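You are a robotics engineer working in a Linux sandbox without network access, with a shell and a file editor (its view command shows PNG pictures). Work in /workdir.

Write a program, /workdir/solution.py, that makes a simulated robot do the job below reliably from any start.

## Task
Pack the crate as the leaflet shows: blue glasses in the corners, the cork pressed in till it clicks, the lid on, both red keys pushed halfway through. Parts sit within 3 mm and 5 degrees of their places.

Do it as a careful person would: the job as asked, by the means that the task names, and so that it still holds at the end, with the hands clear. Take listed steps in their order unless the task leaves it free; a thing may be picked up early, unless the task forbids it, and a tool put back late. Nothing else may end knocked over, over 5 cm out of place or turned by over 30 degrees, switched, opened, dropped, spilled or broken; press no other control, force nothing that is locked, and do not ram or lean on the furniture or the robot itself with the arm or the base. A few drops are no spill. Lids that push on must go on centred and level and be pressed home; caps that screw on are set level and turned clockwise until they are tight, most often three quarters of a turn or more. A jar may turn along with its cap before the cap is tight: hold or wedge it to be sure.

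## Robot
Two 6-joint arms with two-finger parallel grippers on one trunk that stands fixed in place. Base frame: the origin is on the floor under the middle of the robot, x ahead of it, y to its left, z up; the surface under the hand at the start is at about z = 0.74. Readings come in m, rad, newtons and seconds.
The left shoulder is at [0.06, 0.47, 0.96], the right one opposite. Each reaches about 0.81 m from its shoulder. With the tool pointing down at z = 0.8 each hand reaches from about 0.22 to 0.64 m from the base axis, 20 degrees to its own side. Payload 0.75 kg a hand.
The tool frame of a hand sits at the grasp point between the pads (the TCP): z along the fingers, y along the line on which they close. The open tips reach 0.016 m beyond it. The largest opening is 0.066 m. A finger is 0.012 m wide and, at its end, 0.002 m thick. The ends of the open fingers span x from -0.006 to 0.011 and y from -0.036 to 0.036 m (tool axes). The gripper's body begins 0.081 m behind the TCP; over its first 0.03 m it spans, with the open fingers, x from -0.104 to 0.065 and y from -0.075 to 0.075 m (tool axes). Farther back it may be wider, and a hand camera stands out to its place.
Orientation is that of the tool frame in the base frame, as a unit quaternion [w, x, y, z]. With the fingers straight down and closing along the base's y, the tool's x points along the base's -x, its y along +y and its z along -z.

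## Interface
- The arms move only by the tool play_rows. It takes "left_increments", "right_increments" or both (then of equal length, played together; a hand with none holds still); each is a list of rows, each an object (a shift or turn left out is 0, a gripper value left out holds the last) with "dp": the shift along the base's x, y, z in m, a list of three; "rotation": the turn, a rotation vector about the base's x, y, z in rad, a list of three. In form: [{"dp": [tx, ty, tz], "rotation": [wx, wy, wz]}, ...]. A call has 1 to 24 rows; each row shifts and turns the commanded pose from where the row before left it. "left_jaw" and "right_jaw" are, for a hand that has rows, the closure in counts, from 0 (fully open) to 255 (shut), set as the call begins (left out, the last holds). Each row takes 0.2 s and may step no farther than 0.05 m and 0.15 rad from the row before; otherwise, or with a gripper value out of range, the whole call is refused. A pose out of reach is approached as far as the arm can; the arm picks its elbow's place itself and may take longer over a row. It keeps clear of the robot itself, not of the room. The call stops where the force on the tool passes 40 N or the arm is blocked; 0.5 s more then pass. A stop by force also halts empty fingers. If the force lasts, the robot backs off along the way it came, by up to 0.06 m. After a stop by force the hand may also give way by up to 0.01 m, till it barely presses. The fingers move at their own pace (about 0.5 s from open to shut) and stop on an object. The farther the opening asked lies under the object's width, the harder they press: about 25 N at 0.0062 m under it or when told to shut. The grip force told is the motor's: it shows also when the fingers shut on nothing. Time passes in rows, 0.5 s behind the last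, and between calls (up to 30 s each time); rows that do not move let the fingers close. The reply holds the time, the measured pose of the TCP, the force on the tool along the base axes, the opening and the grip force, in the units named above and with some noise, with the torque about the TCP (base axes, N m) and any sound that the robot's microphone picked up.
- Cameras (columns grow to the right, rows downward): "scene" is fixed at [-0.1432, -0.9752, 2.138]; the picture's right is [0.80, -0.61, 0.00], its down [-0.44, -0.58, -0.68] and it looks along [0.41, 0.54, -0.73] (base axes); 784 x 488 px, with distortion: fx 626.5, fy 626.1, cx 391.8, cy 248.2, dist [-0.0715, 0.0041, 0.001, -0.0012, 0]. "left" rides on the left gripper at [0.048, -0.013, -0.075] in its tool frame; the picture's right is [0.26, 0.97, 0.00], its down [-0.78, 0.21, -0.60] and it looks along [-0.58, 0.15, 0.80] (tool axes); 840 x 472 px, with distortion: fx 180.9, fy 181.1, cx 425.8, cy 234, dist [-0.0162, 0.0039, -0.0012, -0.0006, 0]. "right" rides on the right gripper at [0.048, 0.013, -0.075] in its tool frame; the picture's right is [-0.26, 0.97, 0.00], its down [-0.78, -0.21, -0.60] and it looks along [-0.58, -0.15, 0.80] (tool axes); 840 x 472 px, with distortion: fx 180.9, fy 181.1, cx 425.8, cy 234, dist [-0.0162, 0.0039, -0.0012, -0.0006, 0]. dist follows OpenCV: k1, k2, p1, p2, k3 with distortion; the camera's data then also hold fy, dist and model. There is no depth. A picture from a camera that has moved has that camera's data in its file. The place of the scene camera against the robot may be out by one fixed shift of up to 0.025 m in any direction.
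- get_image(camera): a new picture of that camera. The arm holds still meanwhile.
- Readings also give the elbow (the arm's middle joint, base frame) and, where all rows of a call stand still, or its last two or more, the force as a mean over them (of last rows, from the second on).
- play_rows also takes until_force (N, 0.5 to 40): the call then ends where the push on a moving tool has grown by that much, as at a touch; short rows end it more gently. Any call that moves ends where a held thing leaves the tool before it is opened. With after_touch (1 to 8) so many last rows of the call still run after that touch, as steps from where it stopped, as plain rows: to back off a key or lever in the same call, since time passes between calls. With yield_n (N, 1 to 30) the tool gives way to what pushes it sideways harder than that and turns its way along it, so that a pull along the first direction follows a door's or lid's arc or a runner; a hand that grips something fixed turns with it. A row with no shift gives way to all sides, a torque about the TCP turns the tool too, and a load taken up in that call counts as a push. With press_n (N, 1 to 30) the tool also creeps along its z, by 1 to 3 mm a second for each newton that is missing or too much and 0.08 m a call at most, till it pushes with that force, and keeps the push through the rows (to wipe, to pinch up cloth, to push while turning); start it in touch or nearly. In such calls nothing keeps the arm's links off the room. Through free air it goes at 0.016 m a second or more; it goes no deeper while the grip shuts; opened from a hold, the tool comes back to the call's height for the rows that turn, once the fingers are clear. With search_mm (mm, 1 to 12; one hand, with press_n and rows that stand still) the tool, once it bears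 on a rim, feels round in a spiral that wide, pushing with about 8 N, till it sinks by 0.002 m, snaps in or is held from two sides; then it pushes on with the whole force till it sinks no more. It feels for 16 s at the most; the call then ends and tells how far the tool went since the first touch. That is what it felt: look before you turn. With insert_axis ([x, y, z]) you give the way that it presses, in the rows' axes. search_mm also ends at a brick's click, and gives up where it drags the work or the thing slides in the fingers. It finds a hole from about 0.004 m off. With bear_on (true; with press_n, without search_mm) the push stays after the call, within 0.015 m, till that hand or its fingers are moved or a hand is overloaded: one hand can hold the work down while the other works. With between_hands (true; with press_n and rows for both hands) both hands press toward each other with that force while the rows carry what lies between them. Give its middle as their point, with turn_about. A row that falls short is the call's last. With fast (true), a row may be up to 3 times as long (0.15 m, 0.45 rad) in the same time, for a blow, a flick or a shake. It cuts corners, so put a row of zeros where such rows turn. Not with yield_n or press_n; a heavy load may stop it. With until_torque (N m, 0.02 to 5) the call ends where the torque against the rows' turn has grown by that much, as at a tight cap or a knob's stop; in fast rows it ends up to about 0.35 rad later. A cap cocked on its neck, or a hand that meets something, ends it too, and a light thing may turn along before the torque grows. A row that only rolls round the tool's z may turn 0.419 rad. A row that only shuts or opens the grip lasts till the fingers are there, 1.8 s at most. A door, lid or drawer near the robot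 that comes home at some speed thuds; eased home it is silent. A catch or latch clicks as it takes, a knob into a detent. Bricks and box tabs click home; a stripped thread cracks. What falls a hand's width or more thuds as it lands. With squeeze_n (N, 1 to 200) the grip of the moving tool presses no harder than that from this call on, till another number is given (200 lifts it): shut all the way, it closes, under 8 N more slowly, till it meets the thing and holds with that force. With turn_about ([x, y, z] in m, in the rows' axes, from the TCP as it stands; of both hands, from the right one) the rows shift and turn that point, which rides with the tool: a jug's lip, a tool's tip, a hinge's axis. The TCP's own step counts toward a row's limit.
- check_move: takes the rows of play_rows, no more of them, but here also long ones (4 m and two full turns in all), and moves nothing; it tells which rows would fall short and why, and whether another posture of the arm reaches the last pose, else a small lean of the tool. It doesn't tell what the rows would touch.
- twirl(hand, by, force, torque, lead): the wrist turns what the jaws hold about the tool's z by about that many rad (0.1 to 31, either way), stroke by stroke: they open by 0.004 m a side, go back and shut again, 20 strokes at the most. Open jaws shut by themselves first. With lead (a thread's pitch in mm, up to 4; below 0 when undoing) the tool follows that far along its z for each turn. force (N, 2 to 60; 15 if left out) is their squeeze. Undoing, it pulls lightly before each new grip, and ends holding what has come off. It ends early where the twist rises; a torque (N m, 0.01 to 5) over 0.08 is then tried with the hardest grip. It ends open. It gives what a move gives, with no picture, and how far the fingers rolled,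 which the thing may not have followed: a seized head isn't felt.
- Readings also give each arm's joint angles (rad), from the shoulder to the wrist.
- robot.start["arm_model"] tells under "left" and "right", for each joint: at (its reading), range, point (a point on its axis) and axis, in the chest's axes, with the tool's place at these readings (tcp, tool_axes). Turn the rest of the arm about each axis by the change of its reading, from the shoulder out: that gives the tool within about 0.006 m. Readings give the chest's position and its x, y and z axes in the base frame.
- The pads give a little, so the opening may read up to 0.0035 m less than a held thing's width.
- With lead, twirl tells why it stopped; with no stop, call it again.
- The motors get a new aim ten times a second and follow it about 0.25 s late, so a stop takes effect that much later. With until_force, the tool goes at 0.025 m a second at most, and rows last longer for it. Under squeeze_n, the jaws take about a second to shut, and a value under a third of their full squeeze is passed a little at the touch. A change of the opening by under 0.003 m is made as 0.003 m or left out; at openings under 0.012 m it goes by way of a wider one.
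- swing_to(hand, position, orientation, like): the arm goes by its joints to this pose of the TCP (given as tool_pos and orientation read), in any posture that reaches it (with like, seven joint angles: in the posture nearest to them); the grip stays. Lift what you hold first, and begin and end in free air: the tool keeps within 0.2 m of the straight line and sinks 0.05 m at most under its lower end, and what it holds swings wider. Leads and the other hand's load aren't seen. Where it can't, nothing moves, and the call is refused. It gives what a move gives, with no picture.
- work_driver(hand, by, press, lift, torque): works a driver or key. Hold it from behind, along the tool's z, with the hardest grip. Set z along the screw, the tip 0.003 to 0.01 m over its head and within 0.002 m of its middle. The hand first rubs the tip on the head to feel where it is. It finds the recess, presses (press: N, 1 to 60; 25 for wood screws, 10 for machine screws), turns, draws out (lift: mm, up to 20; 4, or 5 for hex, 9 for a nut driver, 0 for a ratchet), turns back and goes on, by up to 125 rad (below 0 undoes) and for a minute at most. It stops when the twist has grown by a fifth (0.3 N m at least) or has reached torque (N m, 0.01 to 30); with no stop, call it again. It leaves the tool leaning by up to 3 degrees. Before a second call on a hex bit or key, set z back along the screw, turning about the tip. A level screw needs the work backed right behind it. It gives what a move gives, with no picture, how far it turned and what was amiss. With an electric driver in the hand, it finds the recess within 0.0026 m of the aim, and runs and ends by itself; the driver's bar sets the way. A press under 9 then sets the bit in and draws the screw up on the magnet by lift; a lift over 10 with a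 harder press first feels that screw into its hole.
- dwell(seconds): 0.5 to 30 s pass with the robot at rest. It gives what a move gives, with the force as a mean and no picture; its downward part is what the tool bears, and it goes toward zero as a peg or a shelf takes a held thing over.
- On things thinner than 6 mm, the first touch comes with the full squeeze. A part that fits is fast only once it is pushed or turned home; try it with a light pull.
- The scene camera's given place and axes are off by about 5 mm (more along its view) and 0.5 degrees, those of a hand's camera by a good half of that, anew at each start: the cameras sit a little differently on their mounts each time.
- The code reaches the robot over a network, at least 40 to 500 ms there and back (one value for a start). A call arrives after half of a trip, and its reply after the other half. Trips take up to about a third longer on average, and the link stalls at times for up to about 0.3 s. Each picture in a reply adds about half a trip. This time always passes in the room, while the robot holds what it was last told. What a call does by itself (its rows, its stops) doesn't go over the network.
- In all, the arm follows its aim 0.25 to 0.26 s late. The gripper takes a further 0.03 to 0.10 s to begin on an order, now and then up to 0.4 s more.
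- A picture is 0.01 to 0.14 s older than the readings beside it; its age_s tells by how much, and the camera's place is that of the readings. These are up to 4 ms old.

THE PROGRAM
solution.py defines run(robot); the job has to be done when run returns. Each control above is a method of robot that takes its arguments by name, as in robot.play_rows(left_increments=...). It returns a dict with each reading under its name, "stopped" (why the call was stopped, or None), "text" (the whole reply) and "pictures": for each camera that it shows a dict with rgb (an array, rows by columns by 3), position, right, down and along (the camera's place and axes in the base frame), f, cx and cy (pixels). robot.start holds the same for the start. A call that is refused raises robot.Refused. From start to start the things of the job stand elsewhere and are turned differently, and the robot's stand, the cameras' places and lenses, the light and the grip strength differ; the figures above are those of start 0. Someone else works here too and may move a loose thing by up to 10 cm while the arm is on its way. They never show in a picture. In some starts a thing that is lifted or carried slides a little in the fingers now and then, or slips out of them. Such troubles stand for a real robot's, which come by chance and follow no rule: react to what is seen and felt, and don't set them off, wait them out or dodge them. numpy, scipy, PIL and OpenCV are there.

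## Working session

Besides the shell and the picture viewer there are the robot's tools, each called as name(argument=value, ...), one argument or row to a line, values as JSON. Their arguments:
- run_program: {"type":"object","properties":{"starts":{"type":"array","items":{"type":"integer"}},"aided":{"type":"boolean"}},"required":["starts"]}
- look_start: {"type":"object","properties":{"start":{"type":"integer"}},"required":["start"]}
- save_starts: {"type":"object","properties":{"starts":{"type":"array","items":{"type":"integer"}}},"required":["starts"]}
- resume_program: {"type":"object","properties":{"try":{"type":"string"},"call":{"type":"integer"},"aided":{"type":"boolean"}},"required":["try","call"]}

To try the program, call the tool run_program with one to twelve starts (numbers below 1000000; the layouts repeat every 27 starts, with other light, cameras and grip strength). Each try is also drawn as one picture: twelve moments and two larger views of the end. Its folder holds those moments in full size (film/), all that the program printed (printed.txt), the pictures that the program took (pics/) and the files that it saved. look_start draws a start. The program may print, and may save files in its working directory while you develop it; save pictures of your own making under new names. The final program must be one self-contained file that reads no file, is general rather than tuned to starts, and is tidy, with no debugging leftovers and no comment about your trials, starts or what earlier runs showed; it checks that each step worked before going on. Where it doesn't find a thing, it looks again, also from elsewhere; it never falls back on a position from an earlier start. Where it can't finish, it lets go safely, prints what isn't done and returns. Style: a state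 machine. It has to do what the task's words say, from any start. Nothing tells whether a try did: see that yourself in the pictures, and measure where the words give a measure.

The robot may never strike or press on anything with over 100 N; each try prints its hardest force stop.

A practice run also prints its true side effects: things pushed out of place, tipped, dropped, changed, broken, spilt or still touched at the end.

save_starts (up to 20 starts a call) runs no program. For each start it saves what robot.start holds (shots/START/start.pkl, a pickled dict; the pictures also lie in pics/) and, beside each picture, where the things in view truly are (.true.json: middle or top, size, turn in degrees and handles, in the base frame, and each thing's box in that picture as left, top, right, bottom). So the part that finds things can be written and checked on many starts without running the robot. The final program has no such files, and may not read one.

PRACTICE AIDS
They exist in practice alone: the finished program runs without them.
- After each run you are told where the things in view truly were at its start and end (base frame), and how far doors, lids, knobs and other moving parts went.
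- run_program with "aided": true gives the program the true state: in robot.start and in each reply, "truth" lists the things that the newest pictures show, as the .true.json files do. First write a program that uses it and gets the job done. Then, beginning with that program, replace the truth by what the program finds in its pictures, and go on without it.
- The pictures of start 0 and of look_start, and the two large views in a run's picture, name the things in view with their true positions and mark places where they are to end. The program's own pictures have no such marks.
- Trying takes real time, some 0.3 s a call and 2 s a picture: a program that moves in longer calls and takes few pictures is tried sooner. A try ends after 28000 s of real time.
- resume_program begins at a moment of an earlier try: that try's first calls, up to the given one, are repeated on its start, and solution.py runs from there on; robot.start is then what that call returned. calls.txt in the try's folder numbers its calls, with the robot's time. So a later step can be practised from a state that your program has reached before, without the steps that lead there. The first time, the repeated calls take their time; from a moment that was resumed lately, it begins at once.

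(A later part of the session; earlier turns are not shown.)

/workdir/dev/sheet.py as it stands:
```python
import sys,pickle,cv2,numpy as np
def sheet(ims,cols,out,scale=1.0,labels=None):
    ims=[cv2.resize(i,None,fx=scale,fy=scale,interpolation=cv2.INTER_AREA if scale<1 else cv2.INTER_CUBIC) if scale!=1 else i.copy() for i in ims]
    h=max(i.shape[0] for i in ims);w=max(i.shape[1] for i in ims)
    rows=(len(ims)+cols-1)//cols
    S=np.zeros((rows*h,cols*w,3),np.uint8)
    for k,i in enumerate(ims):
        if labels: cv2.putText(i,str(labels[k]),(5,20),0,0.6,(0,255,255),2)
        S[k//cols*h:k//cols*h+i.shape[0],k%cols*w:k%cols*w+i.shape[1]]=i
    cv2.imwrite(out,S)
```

```bash
cd /workdir; ls -R runs/004_start6 | head -40; cut -c1-600 runs/004_start6/printed.txt | grep -v -E "^(left_|right_|chest)" | head -30; cat runs/004_start6/calls.txt | cut -c1-300; python3 - <<'E'
import pickle,numpy as np
for s in range(0,40):
    d=pickle.load(open(f'shots/{s}/start.pkl','rb'))
    m=d['arm_model']
    P=np.array(m['left']['point']);t=np.array(m['left']['tcp'])
    p=d['pictures']['left']
    print(s,m['left']['point'][1],m['right']['point'][1],d['chest position'],np.round([np.linalg.norm(P[3]-P[1]),np.linalg.norm(P[5]-P[3]),np.linalg.norm(t-P[5])],4),d['left_tool_pos'],d['right_tool_pos'],p['f'],p['cx'],p['cy'],d['pictures']['right']['f'],d['pictures']['scene']['f'],p['rgb'].shape) if s%3==0 or s in(11,13) else None
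E
```

```text
runs/004_start6:
calls.txt
film
film.png
pics
printed.txt
solution.py

runs/004_start6/film:
00_0s.png
01_0s.png
02_0s.png
03_0s.png
04_0s.png
05_0s.png
06_5s.png
07_5s.png
08_5s.png
09_5s.png
10_5s.png
11_5s.png

runs/004_start6/pics:
000_left.json
000_left.png
000_right.json
000_right.png
000_scene.json
000_scene.png
002_left.json
002_left.png
['Refused', 'start']
/workdir/runs/004_start6 2 3.13.15 (main, Aug  5 2026, 12:25:43) [GCC 15.3.0]
['stopped', 'text', 'time', 'left_tool_pos', 'left_orientation', 'left_force', 'left_wrist_torque', 'left_grip_width', 'left_finger_force', 'left_joint angles', 'left_elbow', 'right_tool_pos', 'right_orientation', 'right_force', 'right_wrist_torque', 'right_grip_width', 'right_finger_force', 'right_joint angles', 'right_elbow', 'chest position', 'chest axes', 'truth', 'pictures', 'arm_model']
1.3041887283325195 ['stopped', 'text', 'time', 'left_tool_pos', 'left_orientation', 'left_force', 'left_wrist_torque', 'left_grip_width', 'left_finger_force', 'left_joint angles', 'left_elbow', 'right_tool_pos', 'right_orientation', 'right_force', 'right_wrist_torque', 'right_grip_width', 'right_finger_force', 'right_joint angles', 'right_elbow', "left joints allow a turn about the tool's z of", 'chest position', 'chest axes', 'truth', 'pictures']
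time: 1.5
left joints allow a turn about the tool's z of: [3.665, -2.269]
dict_keys([])
1.6058955192565918 ['stopped', 'text', 'taken', 'truth', 'pictures']
taken
{'stopped': None, 'text': 'left hand would fall short: row 1 (row 1: the arm is stretched; short by 0.163 m and 0.0 rad; no clear posture reaches the last pose from here)', 'left hand would fall short': 'row 1 (row 1: the arm is stretched; short by 0.163 m and 0.0 rad; no clear posture reaches the last pose from here)', 'truth': [{'name': 'plywood crate', 'centre': [0.559, 0.023, 0.798], 'size': [0.198, 0.18, 0.116], 'yaw': -89.0, 'tilt': 0, 'foot_top_z': [0.74, 0.856]}, {'name': 'crate lid', 'centre': [0.762, -0.274, 0.757], 'size': [0.224, 0.18, 0.034], 'yaw': -90.0, 'tilt': 0, 'foot_top_z':
time: 4.3
[{'name': 'plywood crate', 'centre': [0.559, 0.023, 0.798], 'size': [0.198, 0.18, 0.116], 'yaw': -89.0, 'tilt': 0, 'foot_top_z': [0.74, 0.856]}, {'name': 'crate lid', 'centre': [0.762, -0.274, 0.757], 'size': [0.224, 0.18, 0.034], 'yaw': -90.0, 'tilt': 0, 'foot_top_z': [0.74, 0.774]}, {'name': 'card divider', 'centre': [0.578, 0.26, 0.769], 'size': [0.168, 0.003, 0.042], 'yaw': -90.0, 'tilt': 0, 'foot_top_z': [0.748, 0.79]}, {'name': 'card divider', 'centre': [0.612, 0.26, 0.769], 'size': [0.168, 0.003, 0.042], 'yaw': -90.0, 'tilt': 0, 'foot_top_z': [0.748, 0.79]}, {'name': 'card divider', 'ce
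1 1.5 s play_rows
2 1.9 s get_image
3 2.5 s check_move
4 4.3 s dwell
0 [0.06, 0.47, 0.0] [0.06, -0.47, 0.0] [-0.0001, -0.0001, 0.9599] [0.3059 0.3001 0.1997] [0.333, 0.1202, 1.0022] [0.3131, -0.1664, 1.0905] 180.9 425.8 234.0 180.9 626.5 (472, 840, 3)
3 [0.06, 0.47, 0.0] [0.06, -0.47, 0.0] [0.0, -0.0001, 0.9599] [0.3058 0.3    0.1998] [0.2689, 0.1085, 1.0803] [0.31, -0.7362, 1.081] 180.9 425.8 234.0 180.9 626.5 (472, 840, 3)
6 [0.06, 0.47, 0.0] [0.06, -0.47, 0.0] [0.0003, 0.0, 0.9599] [0.3059 0.3    0.1998] [0.3246, 0.1418, 0.9936] [0.3149, -0.1631, 1.0564] 180.9 425.8 234.0 180.9 527.8 (472, 840, 3)
9 [0.06, 0.47, 0.0] [0.06, -0.47, 0.0] [-0.0, 0.0001, 0.96] [0.3058 0.3    0.1997] [0.331, 0.1265, 1.0149] [0.3777, -0.1793, 0.9968] 180.9 425.8 234.0 180.9 626.5 (472, 840, 3)
11 [0.06, 0.47, 0.0] [0.06, -0.47, 0.0] [0.0, 0.0, 0.96] [0.3058 0.3    0.1997] [0.3434, 0.0851, 0.9878] [0.3108, -0.7351, 1.0798] 180.9 425.8 234.0 180.9 582.1 (472, 840, 3)
12 [0.06, 0.47, 0.0] [0.06, -0.47, 0.0] [0.0, -0.0001, 0.9599] [0.3058 0.3    0.1997] [0.3497, 0.2298, 1.0056] [0.2804, -0.0742, 1.0614] 180.9 425.8 234.0 180.9 626.5 (472, 840, 3)
13 [0.06, 0.47, 0.0] [0.06, -0.47, 0.0] [-0.0, 0.0001, 0.96] [0.3059 0.2999 0.1997] [0.3517, 0.6839, 0.9847] [0.3621, -0.2095, 1.0259] 180.9 425.8 234.0 180.9 570.4 (472, 840, 3)
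15 [0.06, 0.47, 0.0] [0.06, -0.47, 0.0] [0.0002, 0.0001, 0.9601] [0.3059 0.3    0.1997] [0.271, 0.1044, 1.0596] [0.3891, -0.1525, 0.9677] 180.9 425.8 234.0 180.9 501.7 (472, 840, 3)
18 [0.06, 0.47, 0.0] [0.06, -0.47, 0.0] [0.0001, -0.0001, 0.9602] [0.3059 0.3    0.1997] [0.3356, 0.1124, 0.9999] [0.3811, -0.1711, 0.9682] 180.9 425.8 234.0 180.9 626.5 (472, 840, 3)
21 [0.06, 0.47, 0.0] [0.06, -0.47, 0.0] [-0.0001, -0.0, 0.96] [0.3059 0.2999 0.1997] [0.3269, 0.1367, 1.0392] [0.3638, -0.2059, 1.002] 180.9 425.8 234.0 180.9 499.9 (472, 840, 3)
24 [0.06, 0.47, 0.0] [0.06, -0.47, 0.0] [0.0001, -0.0, 0.9601] [0.3059 0.3    0.1997] [0.3437, 0.087, 1.0105] [0.3499, -0.2291, 1.0739] 180.9 425.8 234.0 180.9 626.5 (472, 840, 3)
27 [0.06, 0.47, 0.0] [0.06, -0.47, 0.0] [0.0001, 0.0001, 0.9601] [0.3058 0.3    0.1997] [0.3345, 0.1165, 0.9965] [0.3255, -0.1403, 1.0245] 180.9 425.8 234.0 180.9 545.0 (472, 840, 3)
30 [0.06, 0.47, 0.0] [0.06, -0.47, 0.0] [-0.0, 0.0002, 0.96] [0.3058 0.3001 0.1997] [0.2719, 0.1011, 1.0584] [0.3177, -0.1568, 1.0662] 180.9 425.8 234.0 180.9 513.0 (472, 840, 3)
33 [0.06, 0.47, 0.0] [0.06, -0.47, 0.0] [-0.0002, 0.0, 0.96] [0.3058 0.3    0.1997] [0.3434, 0.6993, 1.0607] [0.3149, -0.1627, 1.0936] 180.9 425.8 234.0 180.9 581.8 (472, 840, 3)
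36 [0.06, 0.47, 0.0] [0.06, -0.47, 0.0] [-0.0001, 0.0002, 0.96] [0.3059 0.3    0.1997] [0.339, 0.1026, 1.0028] [0.335, -0.1146, 1.0002] 180.9 425.8 234.0 180.9 626.5 (472, 840, 3)
39 [0.06, 0.47, 0.0] [0.06, -0.47, 0.0] [0.0001, 0.0, 0.9599] [0.3058 0.3001 0.1998] [0.3077, 0.1766, 1.0731] [0.3441, -0.0844, 1.0334] 180.9 425.8 234.0 180.9 626.5 (472, 840, 3)
```

```bash
cd /workdir; cat > dev/util.py <<'E'
import json,pickle,cv2,numpy as np,glob,os
from scipy.spatial.transform import Rotation as Rot
np.set_printoptions(precision=4,suppress=True,linewidth=160)
class Cam:
    def __init__(s,d,rgb=None):
        s.d=d; s.p=np.array(d['position'],float)
        R=np.array([d['right'],d['down'],d['along']],float).T
        u,_,v=np.linalg.svd(R); s.R=u@v
        s.K=np.array([[d['f'],0,d['cx']],[0,d.get('fy',d['f']),d['cy']],[0,0,1.]]); s.dist=np.array(d['dist'],float)
        s.rgb=d.get('rgb') if rgb is None else rgb
    def proj(s,P):
        P=np.atleast_2d(np.array(P,float)); c=(P-s.p)@s.R
        return cv2.projectPoints(c,np.zeros(3),np.zeros(3),s.K,s.dist)[0][:,0]
    def ray(s,uv):
        uv=np.atleast_2d(np.array(uv,float))
        n=cv2.undistortPointsIter(uv[:,None],s.K,s.dist,None,None,(3,50,1e-9))[:,0]
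        return np.c_[n,np.ones(len(n))]@s.R.T
    def onz(s,uv,z):
        r=s.ray(uv); return s.p+r*((z-s.p[2])/r[:,2:3])
def load(path):
    path=path[:-4] if path.endswith('.png') else path
    return Cam(json.load(open(path+'.json')),cv2.imread(path+'.png')[:,:,::-1].copy())
def save(name,rgb,scale=1):
    if scale!=1: rgb=cv2.resize(rgb,None,fx=scale,fy=scale,interpolation=cv2.INTER_CUBIC)
    cv2.imwrite('/workdir/v/'+name+'.png',rgb[:,:,::-1])
def lastrun(): return sorted(glob.glob('/workdir/runs/*'),key=os.path.getmtime)[-1]
E
python3 - <<'E'
import sys; sys.path.insert(0,'dev')
from util import *
c=load('shots/6/pics/000_scene')
f=lambda x,y:(x/4+30,y/4+110)
print(c.onz([f(625,1108),f(997,510)],0.74))
print('board',c.onz([f(652,1178),f(1170,1262),f(1303,848)],0.748))
print('cork',c.onz([f(1298,1270)],0.755))
print('table',c.onz([f(960,30),(524,130),(536,480)],0.74))
c2=load('shots/33/pics/000_scene')
for y in (0.245,):
    r=c.ray([f(50,550)]); print(c.p+r*((y-c.p[1])/r[:,1]))
E
```

```text
[[ 0.7288  0.3366  0.74  ]
 [ 0.7223 -0.0862  0.74  ]]
board [[0.6972 0.3714 0.748 ]
 [0.4876 0.3688 0.748 ]
 [0.4894 0.1478 0.748 ]]
cork [[0.4382 0.3678 0.755 ]]
table [[ 0.9872 -0.7176  0.74  ]
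 [ 0.1714 -0.7706  0.74  ]
 [ 0.1726  0.3967  0.74  ]]
[[0.9941 0.245  0.9212]]
```

```bash
cd /workdir; cat > dev/x0.py <<'E'
# exploration helpers
import numpy as np,time
from scipy.spatial.transform import Rotation as Rot
np.set_printoptions(precision=4,suppress=True,linewidth=160)
def qR(q): return Rot.from_quat([q[1],q[2],q[3],q[0]]).as_matrix()
def rv(R): return Rot.from_matrix(R).as_rotvec()
def Rv(v): return Rot.from_rotvec(v).as_matrix()
DOWN=np.diag([-1.,1,-1])
def ori(head,lean=0,roll=0):
    return Rv([0,0,np.radians(head)])@Rv([0,-np.radians(lean),0])@DOWN@Rv([0,0,np.radians(roll)])
SH={'left':np.array([.06,.47,.96]),'right':np.array([.06,-.47,.96])}
def heading(h,p): return np.degrees(np.arctan2(p[1]-SH[h][1],p[0]-SH[h][0]))
class X:
    def __init__(s,robot): s.r=robot; s.last=robot.start
    def pose(s,h): return np.array(s.last[h+'_tool_pos']),qR(s.last[h+'_orientation'])
    def rows(s,h,dp,w,n,**k):
        while n>0:
            m=min(n,24)
            s.last=s.r.play_rows(**{h+'_increments':[{'dp':list(map(float,dp)),'rotation':list(map(float,w))}]*m},**k); n-=m
            if s.last['stopped']: print('STOP',s.last['stopped']); break
    def by(s,h,d,w=(0,0,0),step=.03,**k):
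        d=np.array(d,float);w=np.array(w,float)
        n=int(max(1,np.ceil(np.linalg.norm(d)/step),np.ceil(np.linalg.norm(w)/.13)))
        s.rows(h,d/n,w/n,n,**k)
    def go(s,h,p,R,it=1,step=.03,**k):
        for i in range(it):
            p0,R0=s.pose(h); s.by(h,np.array(p)-p0,rv(R@R0.T),step,**k)
        p0,R0=s.pose(h); return p0-p,np.degrees(rv(R0@R.T))
    def jaw(s,h,j,n=3,**k): s.rows(h,[0,0,0],[0,0,0],n,**{h+'_jaw':j},**k)
    def pic(s,c,note=''):
        r=s.r.get_image(camera=c)
        if c!='scene': print('pic',c,note,s.last[c+'_tool_pos'],s.last[c+'_joint angles'])
        return r
E
cat > solution.py <<'E'
import sys; sys.path.insert(0,'/workdir/dev')
from x0 import *
def run(robot):
    x=X(robot); h='left'
    x.go('right',[.3,-.4,1.05],ori(10))
    x.go(h,[.45,.25,1.05],ori(-10,20))
    for p,hd,ln in [([.70,.22,.97],-5,40),([.73,.22,.93],-5,40),([.73,.1,.93],-5,40),([.72,.04,.93],-15,45),([.68,.22,.86],-5,35),([.68,.1,.86],-5,35),([.68,.03,.86],-15,40)]:
        print(x.go(h,p,ori(hd,ln),2)); x.pic(h,'leaflet')
    x.go(h,[.5,.2,1.0],ori(-30,20))
    for p,hd,ln in [([.50,.06,.93],-43,15),([.54,.04,.90],-43,30),([.5,.023,.88],0,10),([.52,.26,.88],0,0),([.55,.26,.82],0,0),([.56,.36,.82],-60,0),([.40,.36,.84],0,0),([.42,.368,.77],0,0),([.40,.33,.86],0,0),([.37,.305,.82],0,0),([.35,.2,.82],0,0),([.36,.135,.77],-50,0)]:
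        print(x.go(h,p,ori(hd,ln),2)); x.pic(h)
    x.go(h,[.3,.3,1.0],ori(0))
    h='right'
    for p,hd,ln in [([.47,-.28,.9],0,0),([.5,-.247,.85],0,0),([.66,-.274,.9],10,20),([.72,-.274,.85],10,35),([.6,-.2,1.0],30,20),([.52,-.06,.92],45,20),([.3,-.4,1.05],0,0)]:
        print(x.go(h,p,ori(hd,ln),2)); x.pic(h)
    x.pic('scene')
E
```

```text
(no output)
```

run_program(
  starts=[6],
)

```text
start 6: the program ran to its end; ended at 105 s after 83 calls; force stops 0; side effects: none; picture: runs/005_start6/film.png
truly, at the start (base frame, m): plywood crate middle [0.559, 0.023, 0.798], turned -89.0 degrees; crate lid middle [0.762, -0.274, 0.757], turned -90.0 degrees; card divider middle [0.578, 0.26, 0.769], turned -90.0 degrees; card divider middle [0.612, 0.26, 0.769], turned -90.0 degrees; card divider middle [0.646, 0.26, 0.769], turned -90.0 degrees; card divider middle [0.68, 0.26, 0.769], turned -90.0 degrees; green flask middle [0.393, 0.305, 0.769], turned 68.0 degrees; red lid key middle [0.386, 0.128, 0.748], turned 34.0 degrees; red lid key middle [0.369, 0.231, 0.748], turned 152.0 degrees; blue cordial glass middle [0.588, -0.181, 0.779], turned 90.0 degrees; blue cordial glass middle [0.588, -0.247, 0.779], turned 90.0 degrees; blue cordial glass middle [0.588, -0.313, 0.779], turned 90.0 degrees; blue cordial glass middle [0.588, -0.379, 0.779], turned 90.0 degrees; orange cordial glass middle [0.522, -0.181, 0.779], turned 90.0 degrees; orange cordial glass middle [0.522, -0.247, 0.779], turned 90.0 degrees; orange cordial glass middle [0.522, -0.313, 0.779], turned 90.0 degrees
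truly, at the end (base frame, m): plywood crate middle [0.496, 0.136, 0.798], turned -92.0 degrees; crate lid middle [0.762, -0.274, 0.757], turned -90.0 degrees; card divider middle [0.598, 0.332, 0.769], turned -104.0 degrees; card divider middle [0.631, 0.325, 0.769], turned -104.0 degrees; card divider middle [0.664, 0.317, 0.769], turned -104.0 degrees; card divider middle [0.697, 0.309, 0.769], turned -104.0 degrees; green flask middle [0.383, 0.295, 0.769], turned 68.0 degrees; red lid key middle [0.374, 0.142, 0.748], turned 72.0 degrees; red lid key middle [0.369, 0.231, 0.748], turned 152.0 degrees; blue cordial glass middle [0.588, -0.181, 0.779], turned 90.0 degrees; blue cordial glass middle [0.588, -0.247, 0.779], turned 90.0 degrees; blue cordial glass middle [0.588, -0.313, 0.779], turned 90.0 degrees; blue cordial glass middle [0.588, -0.379, 0.779], turned 90.0 degrees; orange cordial glass middle [0.522, -0.181, 0.779], turned 90.0 degrees; orange cordial glass middle [0.522, -0.247, 0.779], turned 90.0 degrees; orange cordial glass middle [0.522, -0.313, 0.779], turned 90.0 degrees
.531, 0.744]
(array([-0.0015,  0.0005,  0.0002]), array([-0.1146,  0.4584,  0.    ]))
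pic left  [0.5185, 0.2605, 0.8802] [0.426, 0.607, 0.0, 1.276, 0.005, 1.267, 0.424]
(array([0.0008, 0.0023, 0.0006]), array([ 0.    , -0.3438,  0.    ]))
pic left  [0.5508, 0.2623, 0.8206] [0.401, 0.778, 0.0, 1.171, -0.002, 1.185, 0.4]
(array([ 0.0004,  0.0004, -0.0011]), array([-0.4388,  0.3857, -0.2572]))
pic left  [0.5604, 0.3604, 0.8189] [0.213, 0.717, 0.0, 1.295, 0.009, 1.134, -0.843]
(array([ 0.0009, -0.0009,  0.0043]), array([ 0.2292, -0.8021, -0.2292]))
pic left  [0.4009, 0.3591, 0.8443] [0.319, 0.234, 0.0, 2.04, -0.01, 0.855, 0.321]
(array([ 0.0018,  0.0007, -0.0013]), array([-0.1146, -0.3438,  0.3438]))
pic left  [0.4218, 0.3687, 0.7687] [0.272, 0.459, 0.0, 2.005, 0.0, 0.67, 0.276]
(array([ 0.0009, -0.0009,  0.0002]), array([0.    , 0.    , 0.3438]))
pic left  [0.4009, 0.3291, 0.8602] [0.393, 0.234, 0.0, 1.972, 0.0, 0.937, 0.396]
(array([-0.0003, -0.0013,  0.0007]), array([-0.3438, -0.4584, -0.4584]))
pic left  [0.3697, 0.3037, 0.8207] [0.492, 0.272, 0.0, 2.086, 0.002, 0.777, 0.483]
(array([-0.0012,  0.0009, -0.0033]), array([0.3438, 0.3438, 0.    ]))
pic left  [0.3488, 0.2009, 0.8167] [0.75, 0.394, 0.0, 1.895, 0.002, 0.86, 0.749]
(array([ 0.0025, -0.0022,  0.0021]), array([-0.2562, -0.007 , -0.3107]))
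pic left  [0.3625, 0.1328, 0.7721] [0.838, 0.63, 0.0, 1.651, 0.003, 0.859, -0.042]
(array([ 0.0025,  0.0009, -0.0011]), array([ 0.    , -0.3438,  0.2292]))
pic right  [0.4725, -0.2791, 0.8989] [0.435, 0.415, 0.0, 1.539, -0.003, 1.185, 0.431]
(array([ 0.0012,  0.0013, -0.0004]), array([ 0.    ,  0.    , -0.1146]))
pic right  [0.5012, -0.2457, 0.8496] [0.471, 0.611, 0.0, 1.379, 0.0, 1.154, 0.471]
(array([ 0.001 ,  0.0016, -0.004 ]), array([0.1473, 0.2369, 0.2848]))
pic right  [0.661, -0.2724, 0.896] [0.333, 0.866, 0.0, 0.789, -0.054, 1.147, 0.168]
(array([-0.0004, -0.0021, -0.0041]), array([-0.3223,  0.1746,  0.1246]))
pic right  [0.7196, -0.2761, 0.8459] [0.309, 0.981, 0.0, 0.817, -0.119, 0.747, 0.194]
(array([0.0017, 0.0027, 0.0047]), array([ 0.3945, -0.302 ,  0.3088]))
pic right  [0.6017, -0.1973, 1.0047] [0.457, 0.703, 0.0, 0.728, 0.03, 1.354, -0.073]
(array([-0.0023, -0.0029, -0.0055]), array([-0.1453,  0.5056,  0.0075]))
pic right  [0.5177, -0.0629, 0.9145] [0.719, 0.752, 0.0, 0.937, 0.03, 1.115, -0.075]
(array([-0.0016, -0.0011,  0.0009]), array([-0.3438,  0.4584, -0.1146]))
pic right  [0.2984, -0.4011, 1.0509] [0.283, -0.36, 0.0, 1.967, -0.003, 1.545, 0.283]
```

```bash
cd /workdir; head -30 runs/005_start6/printed.txt | cut -c1-150; ls runs/005_start6/pics | grep png | tr '\n' ' '; python3 - <<'E'
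import sys; sys.path.insert(0,'dev')
from sheet import *
import glob
f=sorted(glob.glob('runs/005_start6/pics/*left.png'))[1:]
ims=[cv2.rotate(cv2.imread(x),cv2.ROTATE_180) for x in f[:7]]
sheet(ims[:6],2,'v/a.png',1.0,[x[-12:-4] for x in f[:6]])
E
```

```text
(array([0.002 , 0.0019, 0.0004]), array([ 0.2239, -0.2896,  0.3285]))
pic left leaflet [0.702, 0.2219, 0.9704] [0.435, 0.859, 0.0, 0.672, -0.279, 0.958, 0.433]
(array([ 0.0011, -0.0006, -0.0145]), array([ 0.2081,  0.6909, -0.1797]))
pic left leaflet [0.7311, 0.2194, 0.9155] [0.414, 1.154, 0.0, 0.272, -0.236, 1.068, 0.367]
(array([0.0017, 0.1173, 0.006 ]), array([-0.4531, -0.985 ,  0.0943]))
pic left leaflet [0.7317, 0.2173, 0.936] [0.419, 1.147, 0.0, 0.23, -0.239, 1.087, 0.372]
(array([ 0.0055,  0.1596, -0.0023]), array([0.6199, 4.2707, 8.5608]))
pic left leaflet [0.7255, 0.1996, 0.9277] [0.445, 1.173, 0.0, 0.204, -0.237, 1.094, 0.368]
(array([ 0.0008, -0.0011, -0.0018]), array([ 0.024 , -0.0579, -0.0378]))
pic left leaflet [0.6808, 0.2189, 0.8582] [0.443, 0.895, 0.0, 0.942, -0.298, 0.745, 0.517]
(array([-0.0015,  0.0229,  0.0219]), array([-0.8304, -2.0873, -0.2819]))
pic left leaflet [0.6785, 0.1229, 0.8819] [0.59, 1.225, 0.0, 0.227, -0.318, 1.119, 0.557]
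(array([-0.0033,  0.0856,  0.0204]), array([-0.521 ,  2.5655,  8.9499]))
pic left leaflet [0.6767, 0.1156, 0.8804] [0.6, 1.236, 0.0, 0.213, -0.316, 1.112, 0.557]
(array([-0.0013, -0.0014,  0.0001]), array([-0.148 , -0.0009,  0.0481]))
pic left  [0.4987, 0.0586, 0.9301] [0.754, 0.761, 0.0, 0.855, 0.0, 1.264, 0.003]
(array([ 0.0012, -0.0003, -0.0014]), array([-0.1465, -0.1067, -0.1492]))
pic left  [0.5412, 0.0397, 0.8986] [0.726, 0.77, 0.0, 1.011, 0.017, 0.834, -0.037]
(array([ 0.0032,  0.0057, -0.0092]), array([ 0.047, -1.831, -4.483]))
pic left  [0.5032, 0.0287, 0.8708] [0.827, 1.133, 0.0, 0.326, -0.141, 1.531, 0.744]
(array([-0.0015,  0.0005,  0.0002]), array([-0.1146,  0.4584,  0.    ]))
pic left  [0.5185, 0.2605, 0.8802] [0.426, 0.607, 0.0, 1.276, 0.005, 1.267, 0.424]
(array([0.0008, 0.0023, 0.0006]), array([ 0.    , -0.3438,  0.    ]))
pic left  [0.5508, 0.2623, 0.8206] [0.401, 0.778, 0.0, 1.171, -0.002, 1.185, 0.4]
(array([ 0.0004,  0.0004, -0.0011]), array([-0.4388,  0.3857, -0.2572]))
pic left  [0.5604, 0.3604, 0.8189] [0.213, 0.717, 0.0, 1.295, 0.009, 1.134, -0.843]
(array([ 0.0009, -0.0009,  0.0043]), array([ 0.2292, -0.8021, -0.2292]))
pic left  [0.4009, 0.3591, 0.8443] [0.319, 0.234, 0.0, 2.04, -0.01, 0.855, 0.321]
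(array([ 0.0018,  0.0007, -0.0013]), array([-0.1146, -0.3438,  0.3438]))
pic left  [0.4218, 0.3687, 0.7687] [0.272, 0.459, 0.0, 2.005, 0.0, 0.67, 0.276]
000_left.png 000_right.png 000_scene.png 006_left.png 009_left.png 013_left.png 016_left.png 020_left.png 023_left.png 027_left.png 032_left.png 035_left.png 039_left.png 043_left.png 046_left.png 050_left.png 054_left.png 057_left.png 061_left.png 064_left.png 068_left.png 072_left.png 077_right.png 080_right.png 084_right.png 087_right.png 091_right.png 095_right.png 099_right.png 100_scene.png 
```

View /workdir/v/a.png

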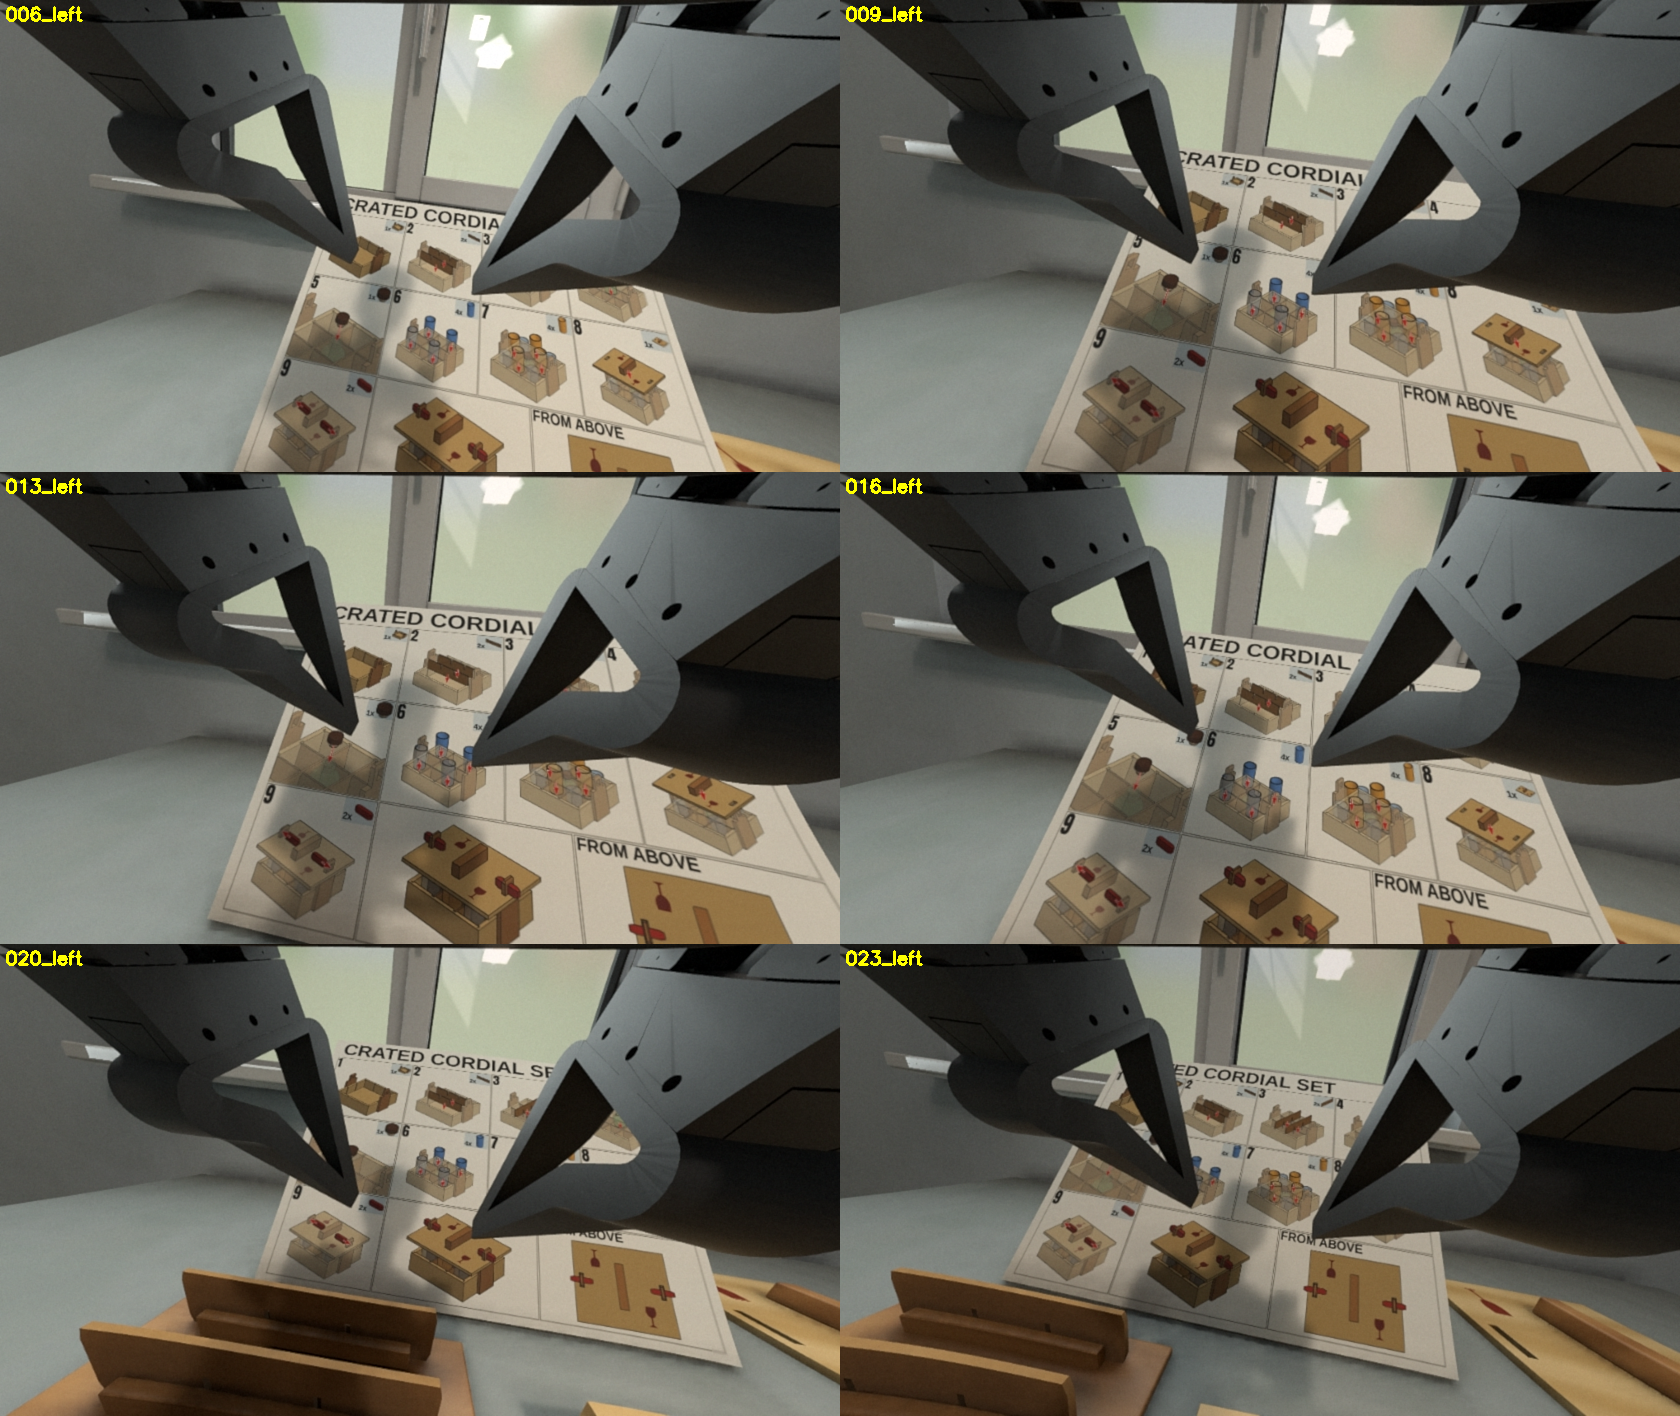

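```bash
cd /workdir; python3 - <<'E'
import sys; sys.path.insert(0,'dev')
from sheet import *
from util import *
import glob
outs=[]
for n in ['009','013','016','023']:
    c=load(f'runs/005_start6/pics/{n}_left')
    u,v=np.meshgrid(np.linspace(.38,-.12,900),np.linspace(.36,-.02,680))
    e=np.array([np.cos(np.radians(55)),0,np.sin(np.radians(55))])
    P=np.array([.727,0,.74])+u[...,None]*np.array([0,1,0])+v[...,None]*e
    m=c.proj(P.reshape(-1,3)).reshape(680,900,2).astype(np.float32)
    outs.append(cv2.convertScaleAbs(cv2.remap(c.rgb[:,:,::-1],m[...,0],m[...,1],cv2.INTER_CUBIC),alpha=1.4))
sheet(outs,2,'v/a.png')
f=sorted(glob.glob('runs/005_start6/pics/*left.png'))[8:]
ims=[cv2.rotate(cv2.imread(x),cv2.ROTATE_180) for x in f]
sheet(ims[:6],2,'v/b.png',1.0,[x[-12:-4] for x in f[:6]])
sheet(ims[6:],2,'v/c.png',1.0,[x[-12:-4] for x in f[6:]])
f=sorted(glob.glob('runs/005_start6/pics/*right.png'))[1:]
ims=[cv2.rotate(cv2.imread(x),cv2.ROTATE_180) for x in f]
sheet(ims[:6],2,'v/d.png',1.0,[x[-13:-4] for x in f[:6]])
E
```

```text
(no output)
```

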